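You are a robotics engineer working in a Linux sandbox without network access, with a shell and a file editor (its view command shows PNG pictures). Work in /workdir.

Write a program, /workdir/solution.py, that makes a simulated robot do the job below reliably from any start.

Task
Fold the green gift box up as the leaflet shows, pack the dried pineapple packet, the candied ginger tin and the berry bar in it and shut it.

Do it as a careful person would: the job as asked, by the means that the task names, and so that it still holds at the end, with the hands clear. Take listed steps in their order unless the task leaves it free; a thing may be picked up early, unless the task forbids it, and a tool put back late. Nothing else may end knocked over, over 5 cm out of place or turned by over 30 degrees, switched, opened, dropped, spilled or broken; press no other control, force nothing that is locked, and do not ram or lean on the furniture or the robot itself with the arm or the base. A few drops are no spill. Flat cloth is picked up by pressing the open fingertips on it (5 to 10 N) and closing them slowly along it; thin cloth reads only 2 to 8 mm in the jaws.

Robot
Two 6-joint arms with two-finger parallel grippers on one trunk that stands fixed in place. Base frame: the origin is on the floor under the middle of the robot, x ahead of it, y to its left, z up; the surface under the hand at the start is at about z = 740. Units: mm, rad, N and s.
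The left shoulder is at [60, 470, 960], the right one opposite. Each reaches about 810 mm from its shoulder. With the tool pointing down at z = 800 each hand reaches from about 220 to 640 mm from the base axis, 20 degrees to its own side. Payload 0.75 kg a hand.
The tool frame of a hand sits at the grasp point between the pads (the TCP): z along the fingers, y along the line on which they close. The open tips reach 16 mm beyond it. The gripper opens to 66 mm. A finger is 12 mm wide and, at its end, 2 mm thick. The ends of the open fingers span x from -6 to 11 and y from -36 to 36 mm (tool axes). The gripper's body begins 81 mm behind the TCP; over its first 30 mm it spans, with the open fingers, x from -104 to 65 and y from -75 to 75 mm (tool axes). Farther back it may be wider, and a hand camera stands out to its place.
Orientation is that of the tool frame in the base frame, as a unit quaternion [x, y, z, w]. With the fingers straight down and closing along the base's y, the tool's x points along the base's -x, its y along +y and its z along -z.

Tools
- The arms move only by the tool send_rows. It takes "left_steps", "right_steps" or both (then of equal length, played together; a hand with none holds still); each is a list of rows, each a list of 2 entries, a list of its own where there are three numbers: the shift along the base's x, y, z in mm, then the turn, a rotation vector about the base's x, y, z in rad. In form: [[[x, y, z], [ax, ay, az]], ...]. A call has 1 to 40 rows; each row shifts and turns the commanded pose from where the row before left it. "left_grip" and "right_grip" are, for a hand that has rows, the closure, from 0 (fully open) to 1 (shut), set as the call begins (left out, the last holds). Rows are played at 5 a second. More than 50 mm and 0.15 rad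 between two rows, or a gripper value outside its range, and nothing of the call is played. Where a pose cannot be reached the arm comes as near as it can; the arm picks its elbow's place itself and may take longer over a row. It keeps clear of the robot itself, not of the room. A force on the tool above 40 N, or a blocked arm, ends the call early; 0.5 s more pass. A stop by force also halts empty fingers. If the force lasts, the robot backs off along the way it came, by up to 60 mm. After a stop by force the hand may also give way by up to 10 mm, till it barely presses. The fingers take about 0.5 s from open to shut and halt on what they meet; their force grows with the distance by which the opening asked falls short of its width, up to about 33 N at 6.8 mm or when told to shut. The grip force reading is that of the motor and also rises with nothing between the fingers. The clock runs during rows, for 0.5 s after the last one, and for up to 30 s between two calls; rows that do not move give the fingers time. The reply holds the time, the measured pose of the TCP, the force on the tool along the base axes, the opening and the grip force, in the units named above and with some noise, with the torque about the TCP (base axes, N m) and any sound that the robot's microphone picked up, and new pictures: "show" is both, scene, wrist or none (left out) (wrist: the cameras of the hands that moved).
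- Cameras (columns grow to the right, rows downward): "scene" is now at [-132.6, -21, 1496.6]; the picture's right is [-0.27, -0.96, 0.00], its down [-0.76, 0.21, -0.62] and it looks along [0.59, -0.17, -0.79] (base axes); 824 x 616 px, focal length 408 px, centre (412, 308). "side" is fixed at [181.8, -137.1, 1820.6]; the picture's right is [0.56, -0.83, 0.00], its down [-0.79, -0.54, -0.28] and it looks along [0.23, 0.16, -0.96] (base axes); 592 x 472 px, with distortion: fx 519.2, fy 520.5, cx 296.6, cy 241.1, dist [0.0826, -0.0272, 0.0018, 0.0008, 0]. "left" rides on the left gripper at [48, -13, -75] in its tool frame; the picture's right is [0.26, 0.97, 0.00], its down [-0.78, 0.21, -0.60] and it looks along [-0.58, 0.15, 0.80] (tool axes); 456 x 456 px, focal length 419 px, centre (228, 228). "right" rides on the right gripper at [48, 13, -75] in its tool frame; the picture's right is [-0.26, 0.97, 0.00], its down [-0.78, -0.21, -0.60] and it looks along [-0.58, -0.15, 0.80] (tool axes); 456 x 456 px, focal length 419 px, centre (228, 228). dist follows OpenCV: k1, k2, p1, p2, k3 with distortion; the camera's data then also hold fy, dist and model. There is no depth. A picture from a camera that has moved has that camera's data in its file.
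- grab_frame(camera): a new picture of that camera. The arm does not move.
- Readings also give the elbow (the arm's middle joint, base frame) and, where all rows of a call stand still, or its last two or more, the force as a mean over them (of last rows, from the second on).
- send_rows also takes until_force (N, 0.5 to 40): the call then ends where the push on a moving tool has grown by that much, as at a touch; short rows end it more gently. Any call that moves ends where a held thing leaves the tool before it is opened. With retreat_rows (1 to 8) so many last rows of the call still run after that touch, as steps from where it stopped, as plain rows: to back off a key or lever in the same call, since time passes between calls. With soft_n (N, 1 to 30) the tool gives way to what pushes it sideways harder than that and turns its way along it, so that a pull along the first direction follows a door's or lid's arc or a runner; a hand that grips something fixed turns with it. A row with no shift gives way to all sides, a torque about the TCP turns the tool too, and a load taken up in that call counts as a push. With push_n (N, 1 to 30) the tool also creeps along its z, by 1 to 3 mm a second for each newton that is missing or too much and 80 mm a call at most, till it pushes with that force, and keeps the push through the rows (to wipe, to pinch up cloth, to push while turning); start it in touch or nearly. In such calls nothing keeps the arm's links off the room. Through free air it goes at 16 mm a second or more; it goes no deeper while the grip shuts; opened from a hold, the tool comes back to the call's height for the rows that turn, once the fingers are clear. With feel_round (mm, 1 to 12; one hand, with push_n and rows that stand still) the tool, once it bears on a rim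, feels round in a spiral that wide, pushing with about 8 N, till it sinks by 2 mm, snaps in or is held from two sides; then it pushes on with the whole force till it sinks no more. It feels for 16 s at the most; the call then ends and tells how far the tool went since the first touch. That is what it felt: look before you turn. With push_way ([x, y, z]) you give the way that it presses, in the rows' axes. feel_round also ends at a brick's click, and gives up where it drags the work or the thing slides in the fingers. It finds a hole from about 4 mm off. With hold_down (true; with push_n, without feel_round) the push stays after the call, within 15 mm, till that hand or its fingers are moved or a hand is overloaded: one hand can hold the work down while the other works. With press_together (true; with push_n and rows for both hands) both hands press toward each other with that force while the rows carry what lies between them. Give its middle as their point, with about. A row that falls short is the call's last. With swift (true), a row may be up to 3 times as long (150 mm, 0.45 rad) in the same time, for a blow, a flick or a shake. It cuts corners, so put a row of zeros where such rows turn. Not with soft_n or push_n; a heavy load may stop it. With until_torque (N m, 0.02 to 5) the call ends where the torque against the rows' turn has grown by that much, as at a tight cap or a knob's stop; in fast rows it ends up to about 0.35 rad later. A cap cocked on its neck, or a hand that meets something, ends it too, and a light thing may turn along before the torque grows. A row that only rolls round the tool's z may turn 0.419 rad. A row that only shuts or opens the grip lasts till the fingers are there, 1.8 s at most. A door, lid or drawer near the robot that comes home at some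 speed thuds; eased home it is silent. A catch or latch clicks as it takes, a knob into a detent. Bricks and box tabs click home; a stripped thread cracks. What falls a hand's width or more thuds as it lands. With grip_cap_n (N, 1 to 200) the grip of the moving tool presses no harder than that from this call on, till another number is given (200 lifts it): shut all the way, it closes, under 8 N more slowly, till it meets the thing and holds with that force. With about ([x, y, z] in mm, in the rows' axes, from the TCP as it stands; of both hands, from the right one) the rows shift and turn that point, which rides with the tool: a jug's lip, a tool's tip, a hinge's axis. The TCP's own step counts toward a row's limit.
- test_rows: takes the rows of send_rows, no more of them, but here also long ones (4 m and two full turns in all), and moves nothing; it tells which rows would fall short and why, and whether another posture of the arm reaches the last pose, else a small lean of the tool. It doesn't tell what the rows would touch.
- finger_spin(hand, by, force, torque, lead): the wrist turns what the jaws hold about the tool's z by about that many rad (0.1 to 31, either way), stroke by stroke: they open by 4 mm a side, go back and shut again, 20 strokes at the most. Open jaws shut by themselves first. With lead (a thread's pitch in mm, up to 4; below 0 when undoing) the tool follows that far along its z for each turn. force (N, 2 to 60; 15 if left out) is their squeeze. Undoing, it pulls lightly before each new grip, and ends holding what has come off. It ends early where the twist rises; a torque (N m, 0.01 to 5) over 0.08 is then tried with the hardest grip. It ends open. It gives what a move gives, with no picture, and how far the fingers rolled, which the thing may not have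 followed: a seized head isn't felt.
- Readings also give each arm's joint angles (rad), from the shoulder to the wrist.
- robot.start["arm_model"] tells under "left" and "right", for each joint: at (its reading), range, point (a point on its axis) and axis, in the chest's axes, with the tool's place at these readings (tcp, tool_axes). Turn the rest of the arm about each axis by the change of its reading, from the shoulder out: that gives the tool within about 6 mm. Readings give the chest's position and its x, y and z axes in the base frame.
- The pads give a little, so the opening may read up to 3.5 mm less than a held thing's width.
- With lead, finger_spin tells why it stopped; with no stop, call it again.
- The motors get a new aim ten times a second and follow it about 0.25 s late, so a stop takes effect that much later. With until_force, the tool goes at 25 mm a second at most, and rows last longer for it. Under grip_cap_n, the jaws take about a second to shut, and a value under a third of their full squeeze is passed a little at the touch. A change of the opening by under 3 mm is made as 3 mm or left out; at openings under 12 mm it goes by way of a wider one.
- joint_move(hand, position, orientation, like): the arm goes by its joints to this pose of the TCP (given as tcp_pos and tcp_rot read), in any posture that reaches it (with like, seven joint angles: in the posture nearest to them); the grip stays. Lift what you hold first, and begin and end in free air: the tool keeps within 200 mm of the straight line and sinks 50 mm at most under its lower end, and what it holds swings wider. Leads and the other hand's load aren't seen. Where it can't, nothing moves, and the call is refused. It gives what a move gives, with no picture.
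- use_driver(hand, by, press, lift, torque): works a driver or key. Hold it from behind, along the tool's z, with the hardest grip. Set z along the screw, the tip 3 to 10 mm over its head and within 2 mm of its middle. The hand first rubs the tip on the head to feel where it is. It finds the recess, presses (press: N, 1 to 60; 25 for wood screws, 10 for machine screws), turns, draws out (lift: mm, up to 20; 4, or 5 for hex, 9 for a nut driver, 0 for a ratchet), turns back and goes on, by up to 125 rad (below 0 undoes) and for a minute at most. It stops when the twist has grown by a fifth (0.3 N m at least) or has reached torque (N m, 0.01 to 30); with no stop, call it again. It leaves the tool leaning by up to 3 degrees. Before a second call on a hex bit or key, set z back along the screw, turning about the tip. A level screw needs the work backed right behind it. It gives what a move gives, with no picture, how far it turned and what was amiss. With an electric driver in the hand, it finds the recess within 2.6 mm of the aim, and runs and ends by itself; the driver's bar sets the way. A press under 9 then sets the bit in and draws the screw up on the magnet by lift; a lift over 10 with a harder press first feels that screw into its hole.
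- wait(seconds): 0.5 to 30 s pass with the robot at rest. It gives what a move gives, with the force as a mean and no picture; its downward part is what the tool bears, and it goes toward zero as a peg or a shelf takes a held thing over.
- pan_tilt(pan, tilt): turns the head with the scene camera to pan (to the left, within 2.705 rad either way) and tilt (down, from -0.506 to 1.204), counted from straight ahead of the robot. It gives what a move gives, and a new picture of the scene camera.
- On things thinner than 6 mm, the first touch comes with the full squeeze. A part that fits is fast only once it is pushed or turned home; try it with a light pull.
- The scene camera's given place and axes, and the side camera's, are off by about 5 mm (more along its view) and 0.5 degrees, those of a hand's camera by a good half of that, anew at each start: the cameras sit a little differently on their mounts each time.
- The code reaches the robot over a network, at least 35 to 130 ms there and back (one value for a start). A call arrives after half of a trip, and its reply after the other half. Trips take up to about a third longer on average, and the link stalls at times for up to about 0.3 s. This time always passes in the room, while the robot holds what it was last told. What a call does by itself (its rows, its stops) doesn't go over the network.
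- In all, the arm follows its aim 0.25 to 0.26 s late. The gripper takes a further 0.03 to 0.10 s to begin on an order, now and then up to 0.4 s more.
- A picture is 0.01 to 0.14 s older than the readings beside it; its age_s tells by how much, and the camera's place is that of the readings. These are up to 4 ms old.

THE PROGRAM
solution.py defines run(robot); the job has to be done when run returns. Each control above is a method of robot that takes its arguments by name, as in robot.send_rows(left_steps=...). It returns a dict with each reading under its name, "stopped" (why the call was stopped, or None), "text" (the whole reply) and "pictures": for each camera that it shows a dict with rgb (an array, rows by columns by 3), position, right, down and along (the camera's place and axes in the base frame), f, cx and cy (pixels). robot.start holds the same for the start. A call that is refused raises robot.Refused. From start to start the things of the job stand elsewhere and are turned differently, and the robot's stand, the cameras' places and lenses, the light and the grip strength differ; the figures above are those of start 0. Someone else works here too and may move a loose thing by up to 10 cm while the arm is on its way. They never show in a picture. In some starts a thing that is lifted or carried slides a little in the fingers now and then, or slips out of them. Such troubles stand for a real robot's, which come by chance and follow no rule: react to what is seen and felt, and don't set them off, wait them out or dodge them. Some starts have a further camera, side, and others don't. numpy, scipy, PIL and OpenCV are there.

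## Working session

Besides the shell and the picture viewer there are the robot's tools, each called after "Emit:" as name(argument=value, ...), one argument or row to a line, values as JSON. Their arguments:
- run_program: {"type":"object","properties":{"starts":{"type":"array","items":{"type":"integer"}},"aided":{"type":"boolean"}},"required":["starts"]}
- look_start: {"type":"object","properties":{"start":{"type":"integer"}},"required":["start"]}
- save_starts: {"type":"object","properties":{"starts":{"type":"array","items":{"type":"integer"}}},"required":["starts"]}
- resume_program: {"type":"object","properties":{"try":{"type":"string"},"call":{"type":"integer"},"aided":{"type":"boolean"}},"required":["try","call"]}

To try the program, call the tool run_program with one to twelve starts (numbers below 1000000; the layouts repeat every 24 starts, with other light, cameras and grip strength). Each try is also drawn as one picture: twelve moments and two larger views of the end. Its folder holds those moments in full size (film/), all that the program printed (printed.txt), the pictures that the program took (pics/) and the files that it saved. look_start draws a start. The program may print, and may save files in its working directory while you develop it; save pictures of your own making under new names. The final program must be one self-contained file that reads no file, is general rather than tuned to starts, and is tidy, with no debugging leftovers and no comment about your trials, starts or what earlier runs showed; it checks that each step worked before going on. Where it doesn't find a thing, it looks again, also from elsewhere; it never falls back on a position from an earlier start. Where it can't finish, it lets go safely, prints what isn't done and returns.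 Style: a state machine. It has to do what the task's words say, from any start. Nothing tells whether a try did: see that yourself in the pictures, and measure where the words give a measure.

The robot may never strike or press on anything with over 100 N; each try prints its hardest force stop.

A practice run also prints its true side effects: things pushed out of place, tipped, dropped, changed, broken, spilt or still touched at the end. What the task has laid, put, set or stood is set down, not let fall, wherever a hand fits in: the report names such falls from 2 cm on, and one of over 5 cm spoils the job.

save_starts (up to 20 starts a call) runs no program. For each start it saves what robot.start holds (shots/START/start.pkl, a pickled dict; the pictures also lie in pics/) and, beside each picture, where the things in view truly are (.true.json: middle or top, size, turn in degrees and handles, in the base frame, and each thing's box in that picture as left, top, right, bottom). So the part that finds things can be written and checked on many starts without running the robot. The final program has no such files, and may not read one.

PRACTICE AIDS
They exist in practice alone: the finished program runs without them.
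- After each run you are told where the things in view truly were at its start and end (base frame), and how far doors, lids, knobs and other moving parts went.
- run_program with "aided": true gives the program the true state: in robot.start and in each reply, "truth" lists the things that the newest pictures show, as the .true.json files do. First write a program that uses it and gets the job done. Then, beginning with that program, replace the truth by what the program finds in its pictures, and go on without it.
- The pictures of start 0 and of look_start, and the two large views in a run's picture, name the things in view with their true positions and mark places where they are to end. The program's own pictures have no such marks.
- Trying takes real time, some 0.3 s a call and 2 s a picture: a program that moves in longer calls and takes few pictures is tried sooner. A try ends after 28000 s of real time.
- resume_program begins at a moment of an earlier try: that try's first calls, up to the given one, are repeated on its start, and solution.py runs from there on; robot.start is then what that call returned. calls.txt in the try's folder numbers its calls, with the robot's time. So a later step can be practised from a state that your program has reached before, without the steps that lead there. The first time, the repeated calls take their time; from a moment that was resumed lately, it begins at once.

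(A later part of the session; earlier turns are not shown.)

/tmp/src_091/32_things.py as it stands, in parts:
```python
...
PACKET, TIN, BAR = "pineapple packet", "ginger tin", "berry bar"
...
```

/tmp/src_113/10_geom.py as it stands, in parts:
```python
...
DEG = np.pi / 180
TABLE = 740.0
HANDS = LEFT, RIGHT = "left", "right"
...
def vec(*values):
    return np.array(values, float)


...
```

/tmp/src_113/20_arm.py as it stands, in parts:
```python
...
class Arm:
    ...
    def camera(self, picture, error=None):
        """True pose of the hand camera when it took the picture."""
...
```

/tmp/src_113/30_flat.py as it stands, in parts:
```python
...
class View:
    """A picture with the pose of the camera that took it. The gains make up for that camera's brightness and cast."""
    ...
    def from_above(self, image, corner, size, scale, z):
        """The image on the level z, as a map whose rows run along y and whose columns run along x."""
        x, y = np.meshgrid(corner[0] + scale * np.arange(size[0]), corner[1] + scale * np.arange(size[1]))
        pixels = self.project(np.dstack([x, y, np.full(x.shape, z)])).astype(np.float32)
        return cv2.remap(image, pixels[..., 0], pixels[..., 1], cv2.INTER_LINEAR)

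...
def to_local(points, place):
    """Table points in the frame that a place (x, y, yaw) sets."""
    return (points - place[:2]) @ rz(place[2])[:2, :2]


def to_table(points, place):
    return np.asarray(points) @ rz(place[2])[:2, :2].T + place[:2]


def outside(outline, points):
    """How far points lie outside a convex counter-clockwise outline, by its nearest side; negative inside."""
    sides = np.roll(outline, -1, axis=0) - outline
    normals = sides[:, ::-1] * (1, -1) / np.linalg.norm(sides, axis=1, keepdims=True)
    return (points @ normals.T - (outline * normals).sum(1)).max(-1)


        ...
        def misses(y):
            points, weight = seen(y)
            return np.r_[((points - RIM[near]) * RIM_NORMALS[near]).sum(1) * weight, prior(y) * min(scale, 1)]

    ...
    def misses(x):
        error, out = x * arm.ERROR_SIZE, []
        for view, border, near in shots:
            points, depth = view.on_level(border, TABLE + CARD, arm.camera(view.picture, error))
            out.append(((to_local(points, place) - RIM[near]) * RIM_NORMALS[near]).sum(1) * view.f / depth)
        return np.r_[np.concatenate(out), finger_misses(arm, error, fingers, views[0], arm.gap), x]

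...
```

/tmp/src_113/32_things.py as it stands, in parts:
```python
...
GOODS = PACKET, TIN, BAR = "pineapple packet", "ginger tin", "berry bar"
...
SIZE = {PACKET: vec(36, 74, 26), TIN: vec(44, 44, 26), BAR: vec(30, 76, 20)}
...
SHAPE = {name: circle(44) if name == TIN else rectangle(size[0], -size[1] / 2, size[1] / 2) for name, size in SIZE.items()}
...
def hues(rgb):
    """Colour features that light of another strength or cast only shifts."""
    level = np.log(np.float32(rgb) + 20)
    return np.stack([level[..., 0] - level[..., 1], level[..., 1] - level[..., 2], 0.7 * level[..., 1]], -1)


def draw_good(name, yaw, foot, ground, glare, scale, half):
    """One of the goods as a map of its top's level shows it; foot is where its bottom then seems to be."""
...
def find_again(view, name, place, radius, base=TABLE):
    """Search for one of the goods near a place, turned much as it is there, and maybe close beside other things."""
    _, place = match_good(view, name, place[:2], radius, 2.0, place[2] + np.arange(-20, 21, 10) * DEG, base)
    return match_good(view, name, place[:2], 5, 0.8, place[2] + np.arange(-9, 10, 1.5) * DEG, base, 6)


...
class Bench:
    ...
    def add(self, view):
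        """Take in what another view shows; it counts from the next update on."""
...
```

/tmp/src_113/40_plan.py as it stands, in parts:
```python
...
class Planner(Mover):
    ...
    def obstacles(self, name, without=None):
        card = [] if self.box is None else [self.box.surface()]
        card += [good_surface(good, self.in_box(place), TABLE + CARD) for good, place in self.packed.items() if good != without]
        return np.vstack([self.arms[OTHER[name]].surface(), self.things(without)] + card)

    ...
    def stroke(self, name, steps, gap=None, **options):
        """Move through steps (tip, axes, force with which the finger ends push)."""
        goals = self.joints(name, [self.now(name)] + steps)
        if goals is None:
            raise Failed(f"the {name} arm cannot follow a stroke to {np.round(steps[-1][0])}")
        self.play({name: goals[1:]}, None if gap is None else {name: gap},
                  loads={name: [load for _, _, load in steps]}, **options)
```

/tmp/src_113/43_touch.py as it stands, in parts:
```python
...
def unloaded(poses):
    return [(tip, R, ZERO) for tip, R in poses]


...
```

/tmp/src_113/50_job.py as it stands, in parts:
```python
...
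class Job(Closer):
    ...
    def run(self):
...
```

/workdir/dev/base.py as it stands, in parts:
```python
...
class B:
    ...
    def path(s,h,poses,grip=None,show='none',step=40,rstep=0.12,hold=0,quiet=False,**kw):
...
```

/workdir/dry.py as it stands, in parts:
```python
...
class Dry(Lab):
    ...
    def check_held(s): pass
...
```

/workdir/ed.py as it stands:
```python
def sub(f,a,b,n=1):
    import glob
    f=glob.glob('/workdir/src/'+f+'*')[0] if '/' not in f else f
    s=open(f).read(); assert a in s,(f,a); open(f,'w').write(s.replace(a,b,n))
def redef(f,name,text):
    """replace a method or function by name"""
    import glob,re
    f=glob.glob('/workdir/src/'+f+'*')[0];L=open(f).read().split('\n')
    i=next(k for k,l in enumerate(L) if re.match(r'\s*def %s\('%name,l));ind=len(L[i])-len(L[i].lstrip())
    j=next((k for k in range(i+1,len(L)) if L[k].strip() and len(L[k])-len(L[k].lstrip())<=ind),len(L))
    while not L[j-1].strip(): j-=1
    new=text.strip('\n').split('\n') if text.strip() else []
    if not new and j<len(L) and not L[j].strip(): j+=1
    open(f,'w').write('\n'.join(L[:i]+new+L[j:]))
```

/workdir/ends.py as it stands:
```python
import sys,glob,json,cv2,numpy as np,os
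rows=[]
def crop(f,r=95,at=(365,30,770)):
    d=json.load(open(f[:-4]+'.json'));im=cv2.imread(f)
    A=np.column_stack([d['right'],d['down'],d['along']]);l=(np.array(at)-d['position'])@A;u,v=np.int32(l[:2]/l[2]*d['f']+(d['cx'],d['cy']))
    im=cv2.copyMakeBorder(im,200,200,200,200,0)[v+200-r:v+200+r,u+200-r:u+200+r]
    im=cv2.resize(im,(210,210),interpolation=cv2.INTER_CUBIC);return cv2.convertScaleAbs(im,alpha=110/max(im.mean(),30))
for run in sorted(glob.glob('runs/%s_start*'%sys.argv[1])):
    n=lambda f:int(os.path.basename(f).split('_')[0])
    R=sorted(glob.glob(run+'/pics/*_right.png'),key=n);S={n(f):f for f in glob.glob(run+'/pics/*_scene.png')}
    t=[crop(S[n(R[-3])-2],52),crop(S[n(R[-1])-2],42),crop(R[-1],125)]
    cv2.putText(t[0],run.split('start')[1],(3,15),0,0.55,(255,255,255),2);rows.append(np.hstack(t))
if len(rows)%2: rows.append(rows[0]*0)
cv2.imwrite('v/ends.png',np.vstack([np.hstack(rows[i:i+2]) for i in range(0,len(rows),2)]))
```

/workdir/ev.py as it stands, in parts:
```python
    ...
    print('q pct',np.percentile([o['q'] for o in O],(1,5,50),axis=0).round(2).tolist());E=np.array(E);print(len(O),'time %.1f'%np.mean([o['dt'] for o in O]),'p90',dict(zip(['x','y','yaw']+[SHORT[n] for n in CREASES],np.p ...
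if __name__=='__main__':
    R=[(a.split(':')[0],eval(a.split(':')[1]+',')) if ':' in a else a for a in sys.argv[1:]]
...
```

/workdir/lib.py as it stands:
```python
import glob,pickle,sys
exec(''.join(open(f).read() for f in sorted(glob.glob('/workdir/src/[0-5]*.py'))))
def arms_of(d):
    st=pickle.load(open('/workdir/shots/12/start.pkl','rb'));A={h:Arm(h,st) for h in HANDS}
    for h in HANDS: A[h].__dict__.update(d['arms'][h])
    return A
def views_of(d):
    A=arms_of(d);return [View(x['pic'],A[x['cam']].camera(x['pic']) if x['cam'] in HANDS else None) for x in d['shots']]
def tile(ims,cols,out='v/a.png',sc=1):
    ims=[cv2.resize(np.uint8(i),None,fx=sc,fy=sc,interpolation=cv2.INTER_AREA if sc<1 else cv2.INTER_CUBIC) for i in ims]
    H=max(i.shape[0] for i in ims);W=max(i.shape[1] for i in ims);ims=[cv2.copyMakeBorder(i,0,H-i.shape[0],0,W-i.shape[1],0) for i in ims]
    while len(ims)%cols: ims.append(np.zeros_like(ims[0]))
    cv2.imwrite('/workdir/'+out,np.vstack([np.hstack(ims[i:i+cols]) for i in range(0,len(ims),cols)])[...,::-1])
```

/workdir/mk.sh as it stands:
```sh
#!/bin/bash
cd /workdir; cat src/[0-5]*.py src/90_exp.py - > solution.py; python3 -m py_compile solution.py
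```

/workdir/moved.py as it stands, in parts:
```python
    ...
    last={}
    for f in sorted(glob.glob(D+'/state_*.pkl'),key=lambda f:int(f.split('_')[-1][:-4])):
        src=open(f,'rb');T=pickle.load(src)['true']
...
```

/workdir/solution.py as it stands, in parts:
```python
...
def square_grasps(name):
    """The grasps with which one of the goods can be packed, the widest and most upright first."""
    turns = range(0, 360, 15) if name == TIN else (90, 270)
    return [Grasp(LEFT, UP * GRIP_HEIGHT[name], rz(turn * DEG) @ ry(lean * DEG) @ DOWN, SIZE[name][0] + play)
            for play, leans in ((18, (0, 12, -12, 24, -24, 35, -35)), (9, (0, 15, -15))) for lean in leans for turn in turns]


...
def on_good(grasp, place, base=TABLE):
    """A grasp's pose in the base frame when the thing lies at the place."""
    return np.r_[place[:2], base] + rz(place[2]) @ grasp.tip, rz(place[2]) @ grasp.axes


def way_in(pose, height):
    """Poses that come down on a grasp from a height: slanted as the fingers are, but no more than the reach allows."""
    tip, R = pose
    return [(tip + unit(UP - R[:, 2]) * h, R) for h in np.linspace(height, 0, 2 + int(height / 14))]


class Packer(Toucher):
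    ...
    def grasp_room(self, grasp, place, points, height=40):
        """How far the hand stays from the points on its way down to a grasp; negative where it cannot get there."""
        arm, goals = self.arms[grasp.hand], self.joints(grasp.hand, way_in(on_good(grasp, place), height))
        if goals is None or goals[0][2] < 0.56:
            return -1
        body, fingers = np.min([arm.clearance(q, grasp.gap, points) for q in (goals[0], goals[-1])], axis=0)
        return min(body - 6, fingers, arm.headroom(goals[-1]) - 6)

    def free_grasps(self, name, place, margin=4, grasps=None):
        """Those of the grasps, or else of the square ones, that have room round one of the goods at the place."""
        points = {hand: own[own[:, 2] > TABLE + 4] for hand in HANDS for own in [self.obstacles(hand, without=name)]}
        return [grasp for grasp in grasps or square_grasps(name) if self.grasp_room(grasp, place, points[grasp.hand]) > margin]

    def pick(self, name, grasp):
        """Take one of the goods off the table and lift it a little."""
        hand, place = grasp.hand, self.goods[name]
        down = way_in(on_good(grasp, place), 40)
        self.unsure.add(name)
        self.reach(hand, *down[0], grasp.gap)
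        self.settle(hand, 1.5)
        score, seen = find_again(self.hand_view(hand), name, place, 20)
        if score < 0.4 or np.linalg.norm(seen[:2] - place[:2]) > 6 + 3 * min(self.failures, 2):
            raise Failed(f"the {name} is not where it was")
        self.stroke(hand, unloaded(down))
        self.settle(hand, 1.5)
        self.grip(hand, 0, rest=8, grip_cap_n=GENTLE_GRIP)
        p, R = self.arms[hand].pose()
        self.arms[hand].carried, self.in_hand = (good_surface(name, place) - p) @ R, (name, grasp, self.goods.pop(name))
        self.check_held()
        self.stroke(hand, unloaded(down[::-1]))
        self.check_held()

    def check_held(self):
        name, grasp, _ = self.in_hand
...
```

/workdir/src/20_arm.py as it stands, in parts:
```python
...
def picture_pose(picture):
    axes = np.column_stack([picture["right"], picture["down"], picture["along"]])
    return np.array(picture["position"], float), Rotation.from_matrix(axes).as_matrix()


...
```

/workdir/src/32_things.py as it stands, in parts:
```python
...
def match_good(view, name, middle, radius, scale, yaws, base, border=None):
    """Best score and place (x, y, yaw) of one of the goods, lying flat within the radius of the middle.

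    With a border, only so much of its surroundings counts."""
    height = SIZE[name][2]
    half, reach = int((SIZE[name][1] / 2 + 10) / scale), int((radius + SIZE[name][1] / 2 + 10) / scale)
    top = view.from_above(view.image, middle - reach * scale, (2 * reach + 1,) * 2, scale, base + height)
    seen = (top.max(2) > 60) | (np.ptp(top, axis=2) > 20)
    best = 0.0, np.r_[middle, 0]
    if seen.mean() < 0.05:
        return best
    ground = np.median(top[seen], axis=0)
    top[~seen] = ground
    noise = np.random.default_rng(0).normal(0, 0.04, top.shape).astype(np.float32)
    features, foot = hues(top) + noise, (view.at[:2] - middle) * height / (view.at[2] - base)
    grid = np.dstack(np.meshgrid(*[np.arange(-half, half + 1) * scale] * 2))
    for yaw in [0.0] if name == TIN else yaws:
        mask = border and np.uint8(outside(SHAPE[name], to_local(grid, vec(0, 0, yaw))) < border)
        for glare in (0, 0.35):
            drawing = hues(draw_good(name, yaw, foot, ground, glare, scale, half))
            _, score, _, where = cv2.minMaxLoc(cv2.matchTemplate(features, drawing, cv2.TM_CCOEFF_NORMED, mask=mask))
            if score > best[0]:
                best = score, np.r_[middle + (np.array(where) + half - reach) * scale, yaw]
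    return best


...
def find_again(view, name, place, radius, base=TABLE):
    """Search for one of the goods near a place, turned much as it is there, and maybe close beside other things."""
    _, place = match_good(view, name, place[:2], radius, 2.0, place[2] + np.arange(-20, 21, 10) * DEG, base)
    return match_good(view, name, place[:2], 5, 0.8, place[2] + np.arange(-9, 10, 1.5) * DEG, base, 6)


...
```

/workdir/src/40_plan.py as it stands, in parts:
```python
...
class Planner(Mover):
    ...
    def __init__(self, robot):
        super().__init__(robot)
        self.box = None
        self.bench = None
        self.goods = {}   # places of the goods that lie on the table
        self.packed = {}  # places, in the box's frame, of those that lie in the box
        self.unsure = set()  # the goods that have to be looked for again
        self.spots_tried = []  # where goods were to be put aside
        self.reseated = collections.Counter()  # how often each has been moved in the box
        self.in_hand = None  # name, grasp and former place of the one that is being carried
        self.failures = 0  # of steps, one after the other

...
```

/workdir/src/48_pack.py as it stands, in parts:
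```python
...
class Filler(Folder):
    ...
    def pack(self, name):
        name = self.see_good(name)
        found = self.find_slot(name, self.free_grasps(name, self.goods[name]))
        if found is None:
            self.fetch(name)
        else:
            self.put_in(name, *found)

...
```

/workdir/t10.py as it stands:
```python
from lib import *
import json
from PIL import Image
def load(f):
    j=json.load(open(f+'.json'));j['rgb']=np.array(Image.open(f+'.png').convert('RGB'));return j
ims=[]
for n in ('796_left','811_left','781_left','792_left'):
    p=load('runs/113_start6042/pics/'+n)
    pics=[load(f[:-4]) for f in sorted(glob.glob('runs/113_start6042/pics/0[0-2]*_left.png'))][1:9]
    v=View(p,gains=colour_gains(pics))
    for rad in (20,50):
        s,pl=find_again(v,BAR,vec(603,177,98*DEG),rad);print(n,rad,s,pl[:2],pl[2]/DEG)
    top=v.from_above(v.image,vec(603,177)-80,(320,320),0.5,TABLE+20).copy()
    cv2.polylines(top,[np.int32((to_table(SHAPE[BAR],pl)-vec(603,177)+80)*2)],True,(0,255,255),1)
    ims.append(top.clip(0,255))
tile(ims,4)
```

```bash
cd /workdir && grep -n "def camera" -A16 src/20_arm.py; grep -n "def read" -A14 src/20_arm.py; ls runs | tail -50 | tr '\n' ' '; ls runs/105_start5106 | head -20; grep -n "before pick\|in hand\|  good \|STEP pack\|STEP fetch" runs/105_start5106/out.txt | cut -c1-170; du -sh runs; df -h . | tail -1
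```

```text
134:    def camera_in_tool(self, error=None):
135-        e = self.error if error is None else error
136-        return self.camera_at + e[11:14], self.camera_axes @ rot(e[14:17])
137-
138:    def camera(self, picture, error=None):
139-        """True pose of the hand camera when it took the picture."""
140-        c, C = picture_pose(picture)
141-        R = C @ self.camera_axes.T
142-        q = inverse(self.name, c - R @ self.camera_at, R)
143-        p, R = self.pose(q, error)
144-        at, axes = self.camera_in_tool(error)
145-        return p + R @ at, R @ axes
146-
147-    def solve(self, p, R, margin=0.045):
148-        """Joint readings at which the tool truly has this pose, or None."""
149-        e = self.error
150-        tilt = rot((e[9], e[10], 0))
151-        q = inverse(self.name, SHOULDER[self.name] + tilt.T @ (p - e[6:9] - SHOULDER[self.name]), tilt.T @ R)
152-        if q is None:
153-            return None
154-        q = q - e[:6]
113:    def read(self, reply):
114-        p = np.array(reply[self.name + "_tcp_pos"], float)
115-        q = inverse(self.name, p, Rotation.from_quat(reply[self.name + "_tcp_rot"]).as_matrix())
116-        if q is None:
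117-            flip = np.where([1, 0, 0, 1, 0, 1], -self.side, 1)
118-            q = np.array(reply[self.name + "_joint angles"])[[0, 1, 3, 4, 5, 6]] * flip
119-        self.q = q
120-        self.gap = reply[self.name + "_finger_gap"]
121-        self.force = np.array(reply[self.name + "_ft_force"], float)
122-
123-    def pose(self, q=None, error=None):
124-        """True pose of the tool at the given joint readings."""
125-        e = self.error if error is None else error
126-        p, R = forward(self.name, (self.q if q is None else q) + e[:6])
127-        tilt = rot((e[9], e[10], 0))
102_start5038 103_start5038 104_start5038 105_start107 105_start3005 105_start3025 105_start3053 105_start3056 105_start5094 105_start5100 105_start5104 105_start5105 105_start5106 105_start5110 105_start5111 106_start6012 106_start6013 106_start6014 106_start6015 106_start6016 106_start6017 106_start6018 106_start6019 106_start6020 106_start6021 106_start6022 106_start6023 107_start6023 108_start6023 109_start5111 110_start107 110_start3071 110_start5110 110_start5111 110_start6020 110_start6023 111_start5111 112_start5111 113_start6036 113_start6037 113_start6038 113_start6039 113_start6040 113_start6041 113_start6042 113_start6043 113_start6044 113_start6045 113_start6046 113_start6047 bench.pkl
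calls.txt
detail.txt
film
film.png
out.txt
pics
printed.txt
shot_171.pkl
shot_189.pkl
shot_206.pkl
shot_229.pkl
shot_250.pkl
shot_265.pkl
shot_280.pkl
shot_301.pkl
shot_323.pkl
shot_345.pkl
shot_367.pkl
shot_383.pkl
8:  good pineapple packet [427.5 -42.5] 268 true [427.84 -42.78 753.    87.     0.  ]
9:  good ginger tin [408.8 164.2] 0 true [410.84 164.22 753.   -85.     0.  ]
10:  good berry bar [597.2 183.7] 97 true [598.84 182.22 750.    98.     0.  ]
13:  good pineapple packet [427.5 -43.3] 267 true [427.81 -42.79 753.    87.     0.  ]
15:  before pick pineapple packet left 0.84 [ 0.  -0.8  0. ] [ 0.  0. 16.] [ 0.41  0.   -0.91]
19:  good pineapple packet [418.08 -45.6 ] 272 true [418.81 -44.79 753.    91.     0.  ]
21:  good ginger tin [408.8 163.4] 0 true [410.81 164.2  753.   -85.     0.  ]
23:  before pick ginger tin left 0.79 [0.  1.2 0. ] [ 0.  0. 15.] [ 0.  0. -1.]
24:  in hand ginger tin 0.68 [-2.88  1.6  -0.  ] 43.5
26:  good ginger tin [411.2 355. ] 0 true [413.81 355.2  753.    95.     0.  ]
28:  good pineapple packet [418.08 -45.6 ] 270 true [418.88 -44.78 753.    91.     0.  ]
30:  before pick pineapple packet left 0.63 [1.2 1.2 0. ] [ 0.  0. 16.] [-0.41  0.   -0.91]
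31:  in hand pineapple packet 0.67 [0.01 1.2  0.01] 35.2
32:  good pineapple packet [483.2 137.6] 180 true [483.88 137.22 753.     0.     0.  ]
131:STEP pack pineapple packet call 494
132:  good pineapple packet [484.4 137.2] 180 true [484.23 138.06 753.     0.     0.  ]
133:  before pick pineapple packet left 0.75 [1.2 0.8 0. ] [ 0.  0. 16.] [ 0.  0. -1.]
140:  good pineapple packet [448.54  65.42] 193 true [446.23  76.06 805.    13.     5.  ]
141:STEP pack pineapple packet call 520
142:  good pineapple packet [451.84  67.92] 193 true [446.23  76.06 805.    13.     5.  ]
143:  before pick pineapple packet left 0.46 [ 25.6 -19.6  -0.2] [ 0.  0. 16.] [ 0.  0. -1.]
149:  good pineapple packet on its side [470.54  75.42] 23 true [469.23  76.06 758.   107.    90.  ]
154:STEP pack pineapple packet on its side call 550
155:  good pineapple packet on its side [471.34  75.42] 24 true [ 470.23   76.06  758.   -158.     90.  ]
156:STEP fetch pineapple packet on its side call 551
161:  good pineapple packet on its side [487.64 107.43] 23 true [487.23 109.06 758.   137.    90.  ]
162:STEP pack pineapple packet on its side call 567
163:  good pineapple packet on its side [487.64 108.23] 23 true [487.23 109.06 758.   137.    90.  ]
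164:  before pick pineapple packet on its side left 0.79 [-2.    1.2   0.03] [ 0.  0. 22.] [ 0.  0. -1.]
165:  in hand pineapple packet on its side 0.63 [-1.34  1.54  0.  ] 25.5
169:STEP pack ginger tin call 597
170:  good ginger tin [412.9 354.2] 0 true [414.23 355.06 753.    95.     0.  ]
171:  before pick ginger tin left 0.77 [-0.8  2.   0. ] [ 0.  0. 15.] [ 0.  0. -1.]
174:  in hand ginger tin 0.66 [-2.69  3.06 -0.01] 43.5
179:STEP pack berry bar call 626
180:  good berry bar [598.4 182.4] 97 true [599.23 182.06 750.    98.     0.  ]
181:  before pick berry bar left 0.5 [0.  4.8 0. ] [ 0.  0. 11.] [-0.41  0.   -0.91]
182:  in hand berry bar 0.69 [ 2.17 -0.94 -0.97] 29.5
21G	runs
/dev/vda        252G   24G   58G  29% /
```

```bash
cd /workdir && cat > pickdata.py <<'E'
from lib import *
import json,re,os
from PIL import Image
from multiprocessing import Pool
def one(run):
    out=[]
    try:
        S=sorted(glob.glob(run+'/state_*.pkl'),key=lambda f:int(f.split('_')[-1][:-4]))
        if not S: return out
        D=[pickle.load(open(f,'rb')) for f in (S[0],S[-1])];A=[arms_of(d) for d in D]
        good={};picks=[]
        for l in open(run+'/out.txt'):
            m=re.match(r'  good (.*?) \[(.*?)\] (-?\d+)',l)
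            if m: good[m[1]]=np.r_[np.array(m[2].split(),float),int(m[3])*DEG]
            m=re.match(r'  before pick (.*?) (left|right) (\S+) \[(.*?)\]',l)
            if m and m[1] in good: picks.append((m[1],m[2],float(m[3]),np.array(m[4].split(),float),good[m[1]]))
        J={f:json.load(open(f)) for f in sorted(glob.glob(run+'/pics/*t.json'))}
        for name,h,score,d,place in picks:
            best=None
            for f,j in J.items():
                if not f.endswith(h+'.json') or j['position'][2]>930 or np.linalg.norm(np.array(j['position'][:2])-place[:2])>140: continue
                p=dict(j,rgb=np.array(Image.open(f[:-4]+'png').convert('RGB')))
                for a,dd in zip(A,D):
                    v=View(p,a[h].camera(p),dd['d']['gains'][h])
                    if v.at[2]<TABLE+105: continue
                    s,pl=find_again(v,name,place,20);e=abs(s-score)+0.02*np.linalg.norm(pl[:2]-place[:2]-d[:2])
                    if best is None or e<best[0]: best=e,dict(run=run,f=f,name=name,place=place,score=score,d=d,pose=(v.at,v.axes),gains=dd['d']['gains'][h])
            if best and best[0]<0.06: out.append(best[1])
    except Exception as e: print(run,repr(e))
    return out
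if __name__=='__main__':
    R=[r for r in sorted(glob.glob('runs/*_start*')) if int(r[5:8])>=90 and os.path.exists(r+'/out.txt')]
    cv2.setNumThreads(1)
    with Pool(os.cpu_count()) as P: X=sum(P.map(one,R,1),[])
    pickle.dump(X,open('dev/picks.pkl','wb'));print(len(R),len(X),collections.Counter(x['name'] for x in X))
E
nproc; OMP_NUM_THREADS=1 timeout 560 python3 pickdata.py
```

```text
2
runs/091_start27 KeyError('gains')
runs/091_start50 KeyError('gains')
runs/091_start55 KeyError('gains')
runs/091_start64 KeyError('gains')
runs/091_start76 KeyError('gains')
runs/091_start94 KeyError('gains')
runs/092_start13 KeyError('gains')
runs/092_start7 KeyError('gains')
runs/093_start94 KeyError('gains')
runs/094_start105 KeyError('gains')
runs/094_start108 KeyError('gains')
runs/094_start110 KeyError('gains')
runs/094_start114 KeyError('gains')
runs/094_start117 KeyError('gains')
runs/091_start24 KeyError('gains')
runs/091_start49 KeyError('gains')
runs/091_start54 KeyError('gains')
runs/091_start63 KeyError('gains')
runs/091_start68 KeyError('gains')
runs/091_start77 KeyError('gains')
runs/092_start11 KeyError('gains')
runs/092_start2 KeyError('gains')
runs/092_start9 KeyError('gains')
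runs/094_start104 KeyError('gains')
runs/094_start106 KeyError('gains')
runs/094_start109 KeyError('gains')
runs/094_start113 KeyError('gains')
runs/094_start115 KeyError('gains')
runs/094_start119 KeyError('gains')
79 145 Counter({'pineapple packet': 55, 'berry bar': 50, 'ginger tin': 39, 'pineapple packet on its side': 1})
```

```bash
cd /workdir && cat > t11.py <<'E'
from lib import *
import json
from PIL import Image
from multiprocessing import Pool
old=find_again
def match2(view, name, middle, radius, scale, yaws, base, border=None):
    height = SIZE[name][2]
    half, reach = int((SIZE[name][1] / 2 + 10) / scale), int((radius + SIZE[name][1] / 2 + 10) / scale)
    top = view.from_above(view.image, middle - reach * scale, (2 * reach + 1,) * 2, scale, base + height)
    seen = (top.max(2) > 60) | (np.ptp(top, axis=2) > 20)
    shown = (top.max(2) > 0)[reach - half:reach + half + 1, reach - half:reach + half + 1]
    best = 0.0, np.r_[middle, 0]
    if seen.mean() < 0.05 or shown.mean()<0.3:
        return best
    ground = np.median(top[seen], axis=0)
    top[~seen] = ground
    noise = np.random.default_rng(0).normal(0, 0.04, top.shape).astype(np.float32)
    features, foot = hues(top) + noise, (view.at[:2] - middle) * height / (view.at[2] - base)
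    grid = np.dstack(np.meshgrid(*[np.arange(-half, half + 1) * scale] * 2))
    for yaw in [0.0] if name == TIN else yaws:
        mask = border and np.uint8(shown & (outside(SHAPE[name], to_local(grid, vec(0, 0, yaw))) < border))
        for glare in GL:
            drawing = hues(draw_good(name, yaw, foot, ground, glare, scale, half))
            _, score, _, where = cv2.minMaxLoc(cv2.matchTemplate(features, drawing, cv2.TM_CCOEFF_NORMED, mask=mask))
            if score > best[0]:
                best = score, np.r_[middle + (np.array(where) + half - reach) * scale, yaw]
    return best
GL=(0,0.35)
def mk(b):
    def f(view, name, place, radius, base=TABLE):
        _, place = match2(view, name, place[:2], radius, 2.0, place[2] + np.arange(-20, 21, 10) * DEG, base,b)
        return match2(view, name, place[:2], 5, 0.8, place[2] + np.arange(-9, 10, 1.5) * DEG, base, 6)
    return f
V=dict(old=old,m99=mk(99),m10=mk(10))
OFF=[(0,0),(0,4),(0,-4),(0,14),(0,-14),(12,0)]
def one(x):
    p=dict(json.load(open(x['f'])),rgb=np.array(Image.open(x['f'][:-4]+'png').convert('RGB')));v=View(p,x['pose'],x['gains']);r={}
    for k,f in V.items():
        r[k]=[]
        for o in OFF:
            s,pl=f(v,x['name'],np.r_[to_table(vec(*o),x['place']),x['place'][2]],20);r[k].append((s,np.linalg.norm(pl[:2]-x['place'][:2])))
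    return r
if __name__=='__main__':
    X=pickle.load(open('dev/picks.pkl','rb'));cv2.setNumThreads(1)
    with Pool(2) as P: R=P.map(one,X)
    for x,r in zip(X,R):
        if any(np.array(r[k])[:,1].max()>6 or np.array(r[k])[:,0].min()<0.5 for k in V):
            print(x['f'][5:-5],x['name'][:3],*[k+' %.2f '%r[k][0][0]+','.join('%.0f'%e for s,e in r[k]) for k in V],sep=' | ')
    for n in GOODS:
        for k in V:
            a=np.array([r[k] for x,r in zip(X,R) if x['name']==n and x['score']>0.4]);print(n,k,'score pct',np.percentile(a[:,0,0],(0,10,50)).round(2),'bad',(a[...,1]>6).sum(0),'mean err',np.minimum(a[...,1],6).mean().round(2))
E
OMP_NUM_THREADS=1 timeout 560 python3 t11.py
```

```text
102_start5038/pics/500_left | pin | old 0.56 9,9,9,9,2,9 | m99 0.64 2,5,2,10,2,2 | m10 0.64 2,5,2,10,2,2
102_start5038/pics/513_left | pin | old 0.56 10,10,10,10,1,10 | m99 0.64 1,1,1,10,2,2 | m10 0.64 1,1,1,10,1,1
102_start5038/pics/500_left | pin | old 0.56 5,5,5,5,2,5 | m99 0.64 2,5,2,10,2,3 | m10 0.64 3,5,2,10,2,2
105_start107/pics/079_left | ber | old 0.16 17,17,17,45,7,16 | m99 0.17 17,18,17,45,8,17 | m10 0.17 18,24,18,46,13,17
105_start3025/pics/098_left | ber | old 0.16 23,22,22,37,16,20 | m99 0.15 21,24,22,37,18,14 | m10 0.17 18,20,20,33,14,26
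105_start3056/pics/501_left | pin | old 0.38 3,4,3,3,3,14 | m99 0.51 4,4,5,3,6,6 | m10 0.51 4,4,5,3,5,6
105_start3056/pics/514_left | pin | old 0.49 1,1,2,2,1,1 | m99 0.59 3,4,4,3,3,5 | m10 0.59 3,4,4,3,3,5
105_start5106/pics/556_left | pin | old 0.46 32,32,31,33,25,11 | m99 0.46 32,32,31,32,25,14 | m10 0.46 32,32,31,32,25,11
105_start5106/pics/663_left | ber | old 0.50 5,4,4,4,4,4 | m99 0.69 5,4,4,4,4,4 | m10 0.68 4,4,4,4,4,4
110_start3071/pics/516_left | gin | old 0.08 21,17,20,21,11,20 | m99 0.08 21,17,20,20,21,21 | m10 0.08 9,15,7,16,22,21
pineapple packet old score pct [0.46 0.62 0.73] bad [3 3 3 3 1 3] mean err 1.47
pineapple packet m99 score pct [0.46 0.68 0.82] bad [1 1 1 4 1 1] mean err 1.38
pineapple packet m10 score pct [0.46 0.68 0.82] bad [1 1 1 4 1 1] mean err 1.38
ginger tin old score pct [0.72 0.76 0.78] bad [0 0 0 0 0 0] mean err 1.02
ginger tin m99 score pct [0.72 0.76 0.78] bad [0 0 0 0 0 0] mean err 1.02
ginger tin m10 score pct [0.72 0.76 0.78] bad [0 0 0 0 0 0] mean err 1.02
berry bar old score pct [0.5  0.57 0.7 ] bad [0 0 0 0 0 0] mean err 1.33
berry bar m99 score pct [0.61 0.69 0.78] bad [0 0 0 0 0 0] mean err 1.45
berry bar m10 score pct [0.61 0.68 0.78] bad [0 0 0 0 0 0] mean err 1.43
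```

```bash
cd /workdir && python3 - <<'E'
from ed import *
sub('32','''    With a border, only so much of its surroundings counts."""''','''    With a border, only so much of its surroundings counts, and only what the picture takes in."""''')
sub('32','''    best = 0.0, np.r_[middle, 0]
    if seen.mean() < 0.05:''','''    framed = top[reach - half:reach + half + 1, reach - half:reach + half + 1].max(2) > 0
    best = 0.0, np.r_[middle, 0]
    if seen.mean() < 0.05 or border and framed.mean() < 0.3:''')
sub('32','np.uint8(outside(SHAPE[name], to_local(grid, vec(0, 0, yaw))) < border)','np.uint8(framed & (outside(SHAPE[name], to_local(grid, vec(0, 0, yaw))) < border))')
sub('32','place[2] + np.arange(-20, 21, 10) * DEG, base)','place[2] + np.arange(-20, 21, 10) * DEG, base, 20)')
sub('40','''        self.in_hand = None''','''        self.misses = collections.Counter()  # how often each was not picked up, one try after the other
        self.in_hand = None''')
redef('44','free_grasps','''
    def free_grasps(self, name, place, margin=4, grasps=None):
        """Those of the grasps, or else of the square ones, that have room round one of the goods at the place.

        After every two misses the next one comes first."""
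        points = {hand: own[own[:, 2] > TABLE + 4] for hand in HANDS for own in [self.obstacles(hand, without=name)]}
        free = [grasp for grasp in grasps or square_grasps(name) if self.grasp_room(grasp, place, points[grasp.hand]) > margin]
        first = self.misses[name] // 2 % max(len(free), 1)
        return free[first:] + free[:first]
''')
sub('44','''        hand, place = grasp.hand, self.goods[name]
        down = way_in(on_good(grasp, place), 40)
        self.unsure.add(name)
''','''        hand, place, doubt = grasp.hand, self.goods[name], min(self.misses[name], 5)
        down = way_in(on_good(grasp, place), 40)
        self.unsure.add(name)
        self.misses[name] += 1
''')
sub('44','''        if score < 0.4 or np.linalg.norm(seen[:2] - place[:2]) > 6 + 3 * min(self.failures, 2):''','''        if score < 0.42 - 0.03 * doubt or np.linalg.norm(seen[:2] - place[:2]) > 6 + 3 * doubt:''')
sub('44','''        self.stroke(hand, unloaded(down[::-1]))
        self.check_held()
''','''        self.stroke(hand, unloaded(down[::-1]))
        self.check_held()
        del self.misses[name]
''')
E
sed -i 's/for rad in (20,50)/for rad in (20,)/; s/vec(603,177,98\*DEG),rad/vec(611,175,95*DEG),rad/' t10.py; python3 t10.py; grep -h "in hand" runs/10[0-9]_*/out.txt runs/11*/out.txt | awk '{for(i=1;i<=NF;i++) if($i ~ /^0\.[0-9]+$/){print $3, $i; break}}' | sort | awk '{a[$1]=a[$1]" "$2} END{for(k in a) print k, a[k]}'
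```

```text
796_left 20 0.6927939057350159 [610.2 173.8] 93.50000000000001
811_left 20 0.7036548256874084 [610.2 174.6] 92.0
781_left 20 0.6958299875259399 [610.2 174.6] 92.0
792_left 20 0.8553534746170044 [607.  174.2] 93.50000000000001
berry  0.4 0.41 0.46 0.48 0.52 0.55 0.56 0.58 0.6 0.65 0.65 0.65 0.66 0.66 0.68 0.68 0.68 0.69 0.69 0.69 0.71 0.72 0.72 0.72 0.72 0.73 0.73 0.73 0.73 0.73 0.74 0.74 0.74 0.74 0.75 0.75 0.75 0.75 0.75 0.76 0.76 0.76 0.76 0.77 0.77 0.77 0.78 0.8
pineapple  0.48 0.59 0.62 0.62 0.62 0.63 0.63 0.64 0.65 0.65 0.65 0.66 0.66 0.67 0.67 0.67 0.67 0.68 0.68 0.68 0.68 0.68 0.68 0.68 0.68 0.68 0.69 0.69 0.69 0.69 0.69 0.69 0.69 0.69 0.7 0.7 0.7 0.7 0.71 0.71 0.71 0.72 0.72 0.72 0.72 0.73 0.73 0.73 0.77 0.78
ginger  0.42 0.51 0.51 0.51 0.55 0.57 0.63 0.64 0.64 0.65 0.65 0.65 0.66 0.66 0.67 0.67 0.67 0.67 0.68 0.68 0.68 0.68 0.69 0.69 0.69 0.7 0.7 0.7 0.71 0.71 0.72 0.72 0.72 0.73 0.73 0.73 0.73 0.73 0.73 0.74
```

```bash
cd /workdir && python3 - <<'E'
from ed import *
sub('32','place[2] + np.arange(-20, 21, 10) * DEG, base, 20)','place[2] + np.arange(-20, 21, 10) * DEG, base, np.inf)')
E
python3 t10.py && python3 ends.py 113 && ./mk.sh <<'E'
def exp(s): s.max_fails=8;s.run()
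E
```

```text
796_left 20 0.7078700661659241 [610.6 173.8] 93.50000000000001
811_left 20 0.7151508331298828 [610.6 174.6] 92.0
781_left 20 0.7038371562957764 [610.2 174.2] 93.50000000000001
792_left 20 0.8553534746170044 [607.  174.2] 93.50000000000001
```

View /workdir/v/ends.png

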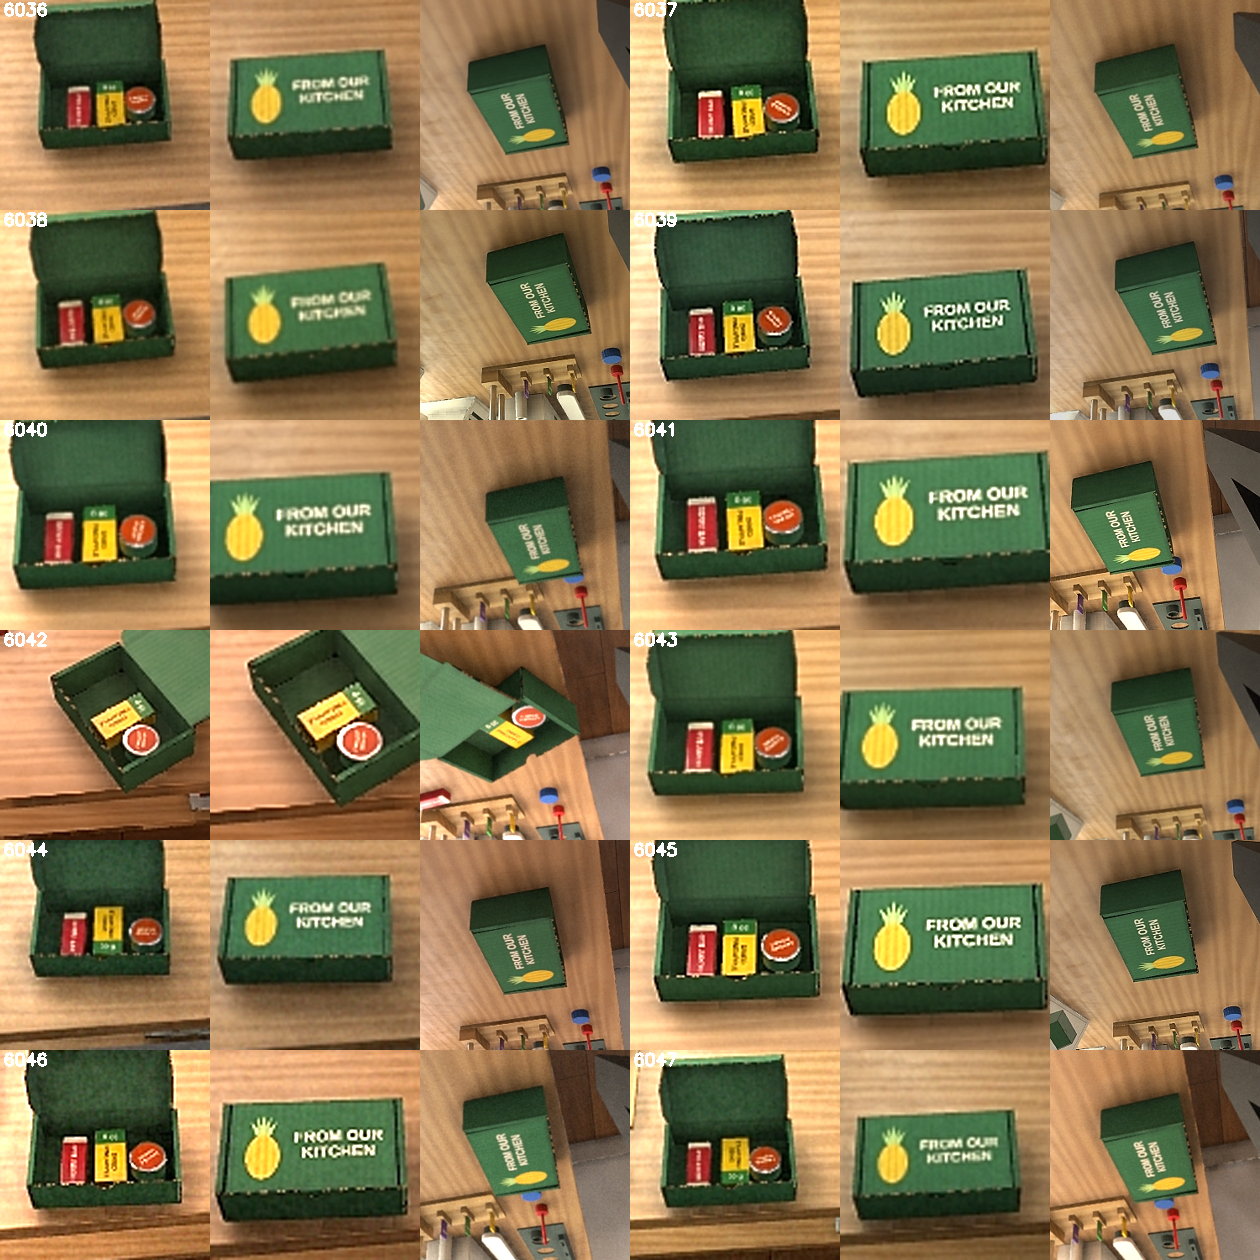

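Emit:
run_program(
  starts=[6042,7026,7030,7031,7024,7025,7028,7019,7018,7010],
  aided=true,
)

```text
start 6042: the program ran to its end; ended at 1801 s after 727 calls; force stops 0; side effects: none; picture: runs/114_start6042/film.png
truly, at the start (base frame, mm): green gift box middle [463.0, -220.0, 741.0], turned 156.0 degrees; dried pineapple packet middle [432.0, -48.0, 753.0], turned 87.0 degrees; green gift box inside top [461.0, -223.0, 742.0], turned 156.0 degrees; candied ginger tin middle [415.0, 159.0, 753.0], turned -85.0 degrees; berry bar middle [603.0, 177.0, 750.0], turned 98.0 degrees; green gift box right outer wall middle [361.0, -175.0, 741.0], turned to -0.0 degrees (shut 90.0, open 0.0); green gift box right back ear middle [336.0, -245.0, 741.0], turned to 0.0 degrees (shut 90.0, open 0.0); green gift box right wall top middle [336.0, -164.0, 741.0], turned to -0.0 degrees (shut 90.0, open 0.0); green gift box back wall middle [432.0, -289.0, 741.0], turned to -0.0 degrees (shut 90.0, open 0.0); green gift box right inner wall middle [312.0, -153.0, 741.0], turned to -0.0 degrees (shut 90.0, open 0.0); green gift box right front ear middle [396.0, -109.0, 741.0], turned to -0.0 degrees (shut 90.0, open 0.0); green gift box right lid wing middle [314.0, -321.0, 741.0], turned to 0.0 degrees (shut 90.0, open 0.0); green gift box front wall middle [493.0, -150.0, 741.0], turned to 0.0 degrees (shut 90.0, open 0.0); green gift box lid middle [402.0, -358.0, 741.0], turned to -0.0 degrees (shut 90.0, open 0.0); green gift box left back ear middle [529.0, -330.0, 741.0], turned to 0.0 degrees (shut 90.0, open 0.0); green gift box left outer wall middle [564.0, -264.0, 741.0], turned to -0.0 degrees (shut 90.0, open 0.0)
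truly, at the end (base frame, mm): green gift box middle [368.0, 35.0, 741.0], turned -92.0 degrees; dried pineapple packet middle [369.0, 26.0, 755.0], turned 91.0 degrees; green gift box inside top [372.0, 35.0, 742.0], turned -92.0 degrees; candied ginger tin middle [368.0, -14.0, 755.0], turned -11.0 degrees; berry bar middle [367.0, 74.0, 752.0], turned 88.0 degrees; level float middle [375.0, 315.0, 781.0], turned -90.0 degrees; filler cap middle [380.0, 240.0, 749.0], turned -90.0 degrees; green gift box left wall top middle [371.0, 119.0, 791.0], turned to 93.9 degrees (shut 90.0, open 0.0); chard marker middle [465.0, 275.0, 775.0], turned -90.0 degrees; green gift box left front ear middle [342.0, 120.0, 765.0], turned to 89.4 degrees (shut 90.0, open 0.0); green gift box left outer wall middle [371.0, 121.0, 766.0], turned to 89.5 degrees (shut 90.0, open 0.0); green gift box left lid wing middle [370.0, 113.0, 771.0], turned to 88.8 degrees (shut 90.0, open 0.0); green gift box left inner wall middle [371.0, 116.0, 766.0], turned to 85.3 degrees (shut 90.0, open 0.0); green gift box left back ear middle [400.0, 117.0, 764.0], turned to 89.5 degrees (shut 90.0, open 0.0); kale marker middle [515.0, 275.0, 775.0], turned -90.0 degrees; green gift box lid middle [368.0, 35.0, 789.0], turned to 90.9 degrees (shut 90.0, open 0.0)
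truly, parts that move: green gift box right outer wall turns from 90 (shut) to 0 (open) degrees: -0 at the start, -3.1 to 90.3 on the way, 89.5 at the end; green gift box right back ear turns from 90 (shut) to 0 (open) degrees: 0 at the start, -21.9 to 151.8 on the way, 89.5 at the end; green gift box right wall top turns from 90 (shut) to 0 (open) degrees: -0 at the start, -0.4 to 102.6 on the way, 96.3 at the end; green gift box back wall turns from 90 (shut) to 0 (open) degrees: -0 at the start, -3.5 to 146.8 on the way, 91.4 at the end; green gift box right inner wall turns from 90 (shut) to 0 (open) degrees: -0 at the start, -0 to 96.4 on the way, 82.9 at the end; green gift box right front ear turns from 90 (shut) to 0 (open) degrees: -0 at the start, -18.9 to 151.8 on the way, 89.4 at the end; green gift box right lid wing turns from 90 (shut) to 0 (open) degrees: 0 at the start, 0 to 148.9 on the way, 88.8 at the end; green gift box front wall turns from 90 (shut) to 0 (open) degrees: 0 at the start, 0 to 149.5 on the way, 89.1 at the end
Done: the box is folded, packed and shut

start 7026: the program ran to its end; ended at 1716 s after 719 calls; force stops 0; side effects: none; picture: runs/114_start7026/film.png
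truly, at the start (base frame, mm): green gift box middle [463.0, -220.0, 741.0], turned 156.0 degrees; dried pineapple packet middle [432.0, -48.0, 753.0], turned 87.0 degrees; green gift box inside top [461.0, -223.0, 742.0], turned 156.0 degrees; candied ginger tin middle [415.0, 159.0, 753.0], turned -85.0 degrees; berry bar middle [603.0, 177.0, 750.0], turned 98.0 degrees; green gift box right outer wall middle [361.0, -175.0, 741.0], turned to -0.0 degrees (shut 90.0, open 0.0); green gift box right back ear middle [336.0, -245.0, 741.0], turned to 0.0 degrees (shut 90.0, open 0.0); green gift box right wall top middle [336.0, -164.0, 741.0], turned to -0.0 degrees (shut 90.0, open 0.0); green gift box right inner wall middle [312.0, -153.0, 741.0], turned to -0.0 degrees (shut 90.0, open 0.0); green gift box right front ear middle [396.0, -109.0, 741.0], turned to -0.0 degrees (shut 90.0, open 0.0); green gift box back wall middle [432.0, -289.0, 741.0], turned to -0.0 degrees (shut 90.0, open 0.0); filler cap middle [380.0, 240.0, 749.0], turned -90.0 degrees; green gift box right lid wing middle [314.0, -321.0, 741.0], turned to 0.0 degrees (shut 90.0, open 0.0); green gift box front wall middle [493.0, -150.0, 741.0], turned to 0.0 degrees (shut 90.0, open 0.0); green gift box lid middle [402.0, -358.0, 741.0], turned to -0.0 degrees (shut 90.0, open 0.0); chard marker middle [465.0, 275.0, 775.0], turned -90.0 degrees
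truly, at the end (base frame, mm): green gift box middle [368.0, 36.0, 741.0], turned -92.0 degrees; dried pineapple packet middle [368.0, 29.0, 755.0], turned 88.0 degrees; green gift box inside top [372.0, 36.0, 742.0], turned -92.0 degrees; candied ginger tin middle [368.0, -15.0, 755.0], turned 110.0 degrees; berry bar middle [371.0, 76.0, 752.0], turned 89.0 degrees; level float middle [375.0, 315.0, 781.0], turned -90.0 degrees; filler cap middle [380.0, 240.0, 749.0], turned -90.0 degrees; green gift box left wall top middle [371.0, 120.0, 791.0], turned to 89.9 degrees (shut 90.0, open 0.0); chard marker middle [465.0, 275.0, 775.0], turned -90.0 degrees; green gift box left front ear middle [341.0, 120.0, 765.0], turned to 89.4 degrees (shut 90.0, open 0.0); green gift box left outer wall middle [371.0, 122.0, 766.0], turned to 89.5 degrees (shut 90.0, open 0.0); green gift box left lid wing middle [370.0, 114.0, 771.0], turned to 88.8 degrees (shut 90.0, open 0.0); green gift box left inner wall middle [370.0, 117.0, 767.0], turned to 89.3 degrees (shut 90.0, open 0.0); green gift box left back ear middle [399.0, 119.0, 764.0], turned to 89.4 degrees (shut 90.0, open 0.0); kale marker middle [515.0, 275.0, 775.0], turned -90.0 degrees; green gift box lid middle [369.0, 36.0, 789.0], turned to 91.5 degrees (shut 90.0, open 0.0)
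truly, parts that move: green gift box right outer wall turns from 90 (shut) to 0 (open) degrees: -0 at the start, -1.9 to 90.5 on the way, 89.5 at the end; green gift box right back ear turns from 90 (shut) to 0 (open) degrees: 0 at the start, -17.9 to 152.2 on the way, 89.4 at the end; green gift box right wall top turns from 90 (shut) to 0 (open) degrees: -0 at the start, -0.5 to 101.4 on the way, 94.9 at the end; green gift box right inner wall turns from 90 (shut) to 0 (open) degrees: -0 at the start, -0 to 107.3 on the way, 84.2 at the end; green gift box right front ear turns from 90 (shut) to 0 (open) degrees: -0 at the start, -22.2 to 151.1 on the way, 89.4 at the end; green gift box back wall turns from 90 (shut) to 0 (open) degrees: -0 at the start, -3.3 to 145.5 on the way, 90.9 at the end; green gift box right lid wing turns from 90 (shut) to 0 (open) degrees: 0 at the start, 0 to 149.3 on the way, 88.8 at the end; green gift box front wall turns from 90 (shut) to 0 (open) degrees: 0 at the start, 0 to 150.6 on the way, 89.4 at the end
Done: the box is folded, packed and shut

start 7030: the program ran to its end; ended at 1842 s after 723 calls; force stops 0; side effects: none; picture: runs/114_start7030/film.png
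truly, at the start (base frame, mm): green gift box middle [460.0, -218.0, 741.0], turned -178.0 degrees; dried pineapple packet middle [384.0, -49.0, 753.0], turned -11.0 degrees; green gift box inside top [461.0, -222.0, 742.0], turned -178.0 degrees; candied ginger tin middle [518.0, 110.0, 753.0], turned -97.0 degrees; berry bar middle [612.0, 120.0, 750.0], turned -179.0 degrees; green gift box right outer wall middle [350.0, -222.0, 741.0], turned to -0.0 degrees (shut 90.0, open 0.0); green gift box right front ear middle [353.0, -148.0, 741.0], turned to -0.0 degrees (shut 90.0, open 0.0); green gift box right wall top middle [322.0, -223.0, 741.0], turned to -0.0 degrees (shut 90.0, open 0.0); green gift box right inner wall middle [296.0, -224.0, 741.0], turned to -0.0 degrees (shut 90.0, open 0.0); green gift box front wall middle [458.0, -143.0, 741.0], turned to 0.0 degrees (shut 90.0, open 0.0); green gift box right back ear middle [358.0, -296.0, 741.0], turned to 0.0 degrees (shut 90.0, open 0.0); green gift box back wall middle [463.0, -294.0, 741.0], turned to -0.0 degrees (shut 90.0, open 0.0); filler cap middle [380.0, 190.0, 749.0], turned -90.0 degrees; chard marker middle [465.0, 225.0, 775.0], turned -90.0 degrees; green gift box right lid wing middle [370.0, -374.0, 741.0], turned to 0.0 degrees (shut 90.0, open 0.0); level float middle [375.0, 265.0, 781.0], turned -90.0 degrees
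truly, at the end (base frame, mm): green gift box middle [369.0, 30.0, 741.0], turned -94.0 degrees; green gift box inside top [373.0, 30.0, 742.0], turned -94.0 degrees; candied ginger tin middle [366.0, -17.0, 755.0], turned 169.0 degrees; berry bar middle [369.0, 71.0, 752.0], turned 87.0 degrees; level float middle [375.0, 265.0, 781.0], turned -90.0 degrees; green gift box left wall top middle [374.0, 114.0, 791.0], turned to 93.5 degrees (shut 90.0, open 0.0); filler cap middle [380.0, 190.0, 749.0], turned -90.0 degrees; chard marker middle [465.0, 225.0, 775.0], turned -90.0 degrees; green gift box left front ear middle [345.0, 115.0, 765.0], turned to 89.4 degrees (shut 90.0, open 0.0); green gift box left outer wall middle [374.0, 116.0, 766.0], turned to 89.5 degrees (shut 90.0, open 0.0); green gift box left lid wing middle [373.0, 108.0, 771.0], turned to 88.8 degrees (shut 90.0, open 0.0); green gift box left inner wall middle [374.0, 111.0, 766.0], turned to 85.7 degrees (shut 90.0, open 0.0); green gift box left back ear middle [403.0, 112.0, 764.0], turned to 89.4 degrees (shut 90.0, open 0.0); kale marker middle [515.0, 225.0, 775.0], turned -90.0 degrees; green gift box lid middle [369.0, 30.0, 789.0], turned to 91.5 degrees (shut 90.0, open 0.0); green gift box right wall top middle [364.0, -53.0, 791.0], turned to 96.1 degrees (shut 90.0, open 0.0)
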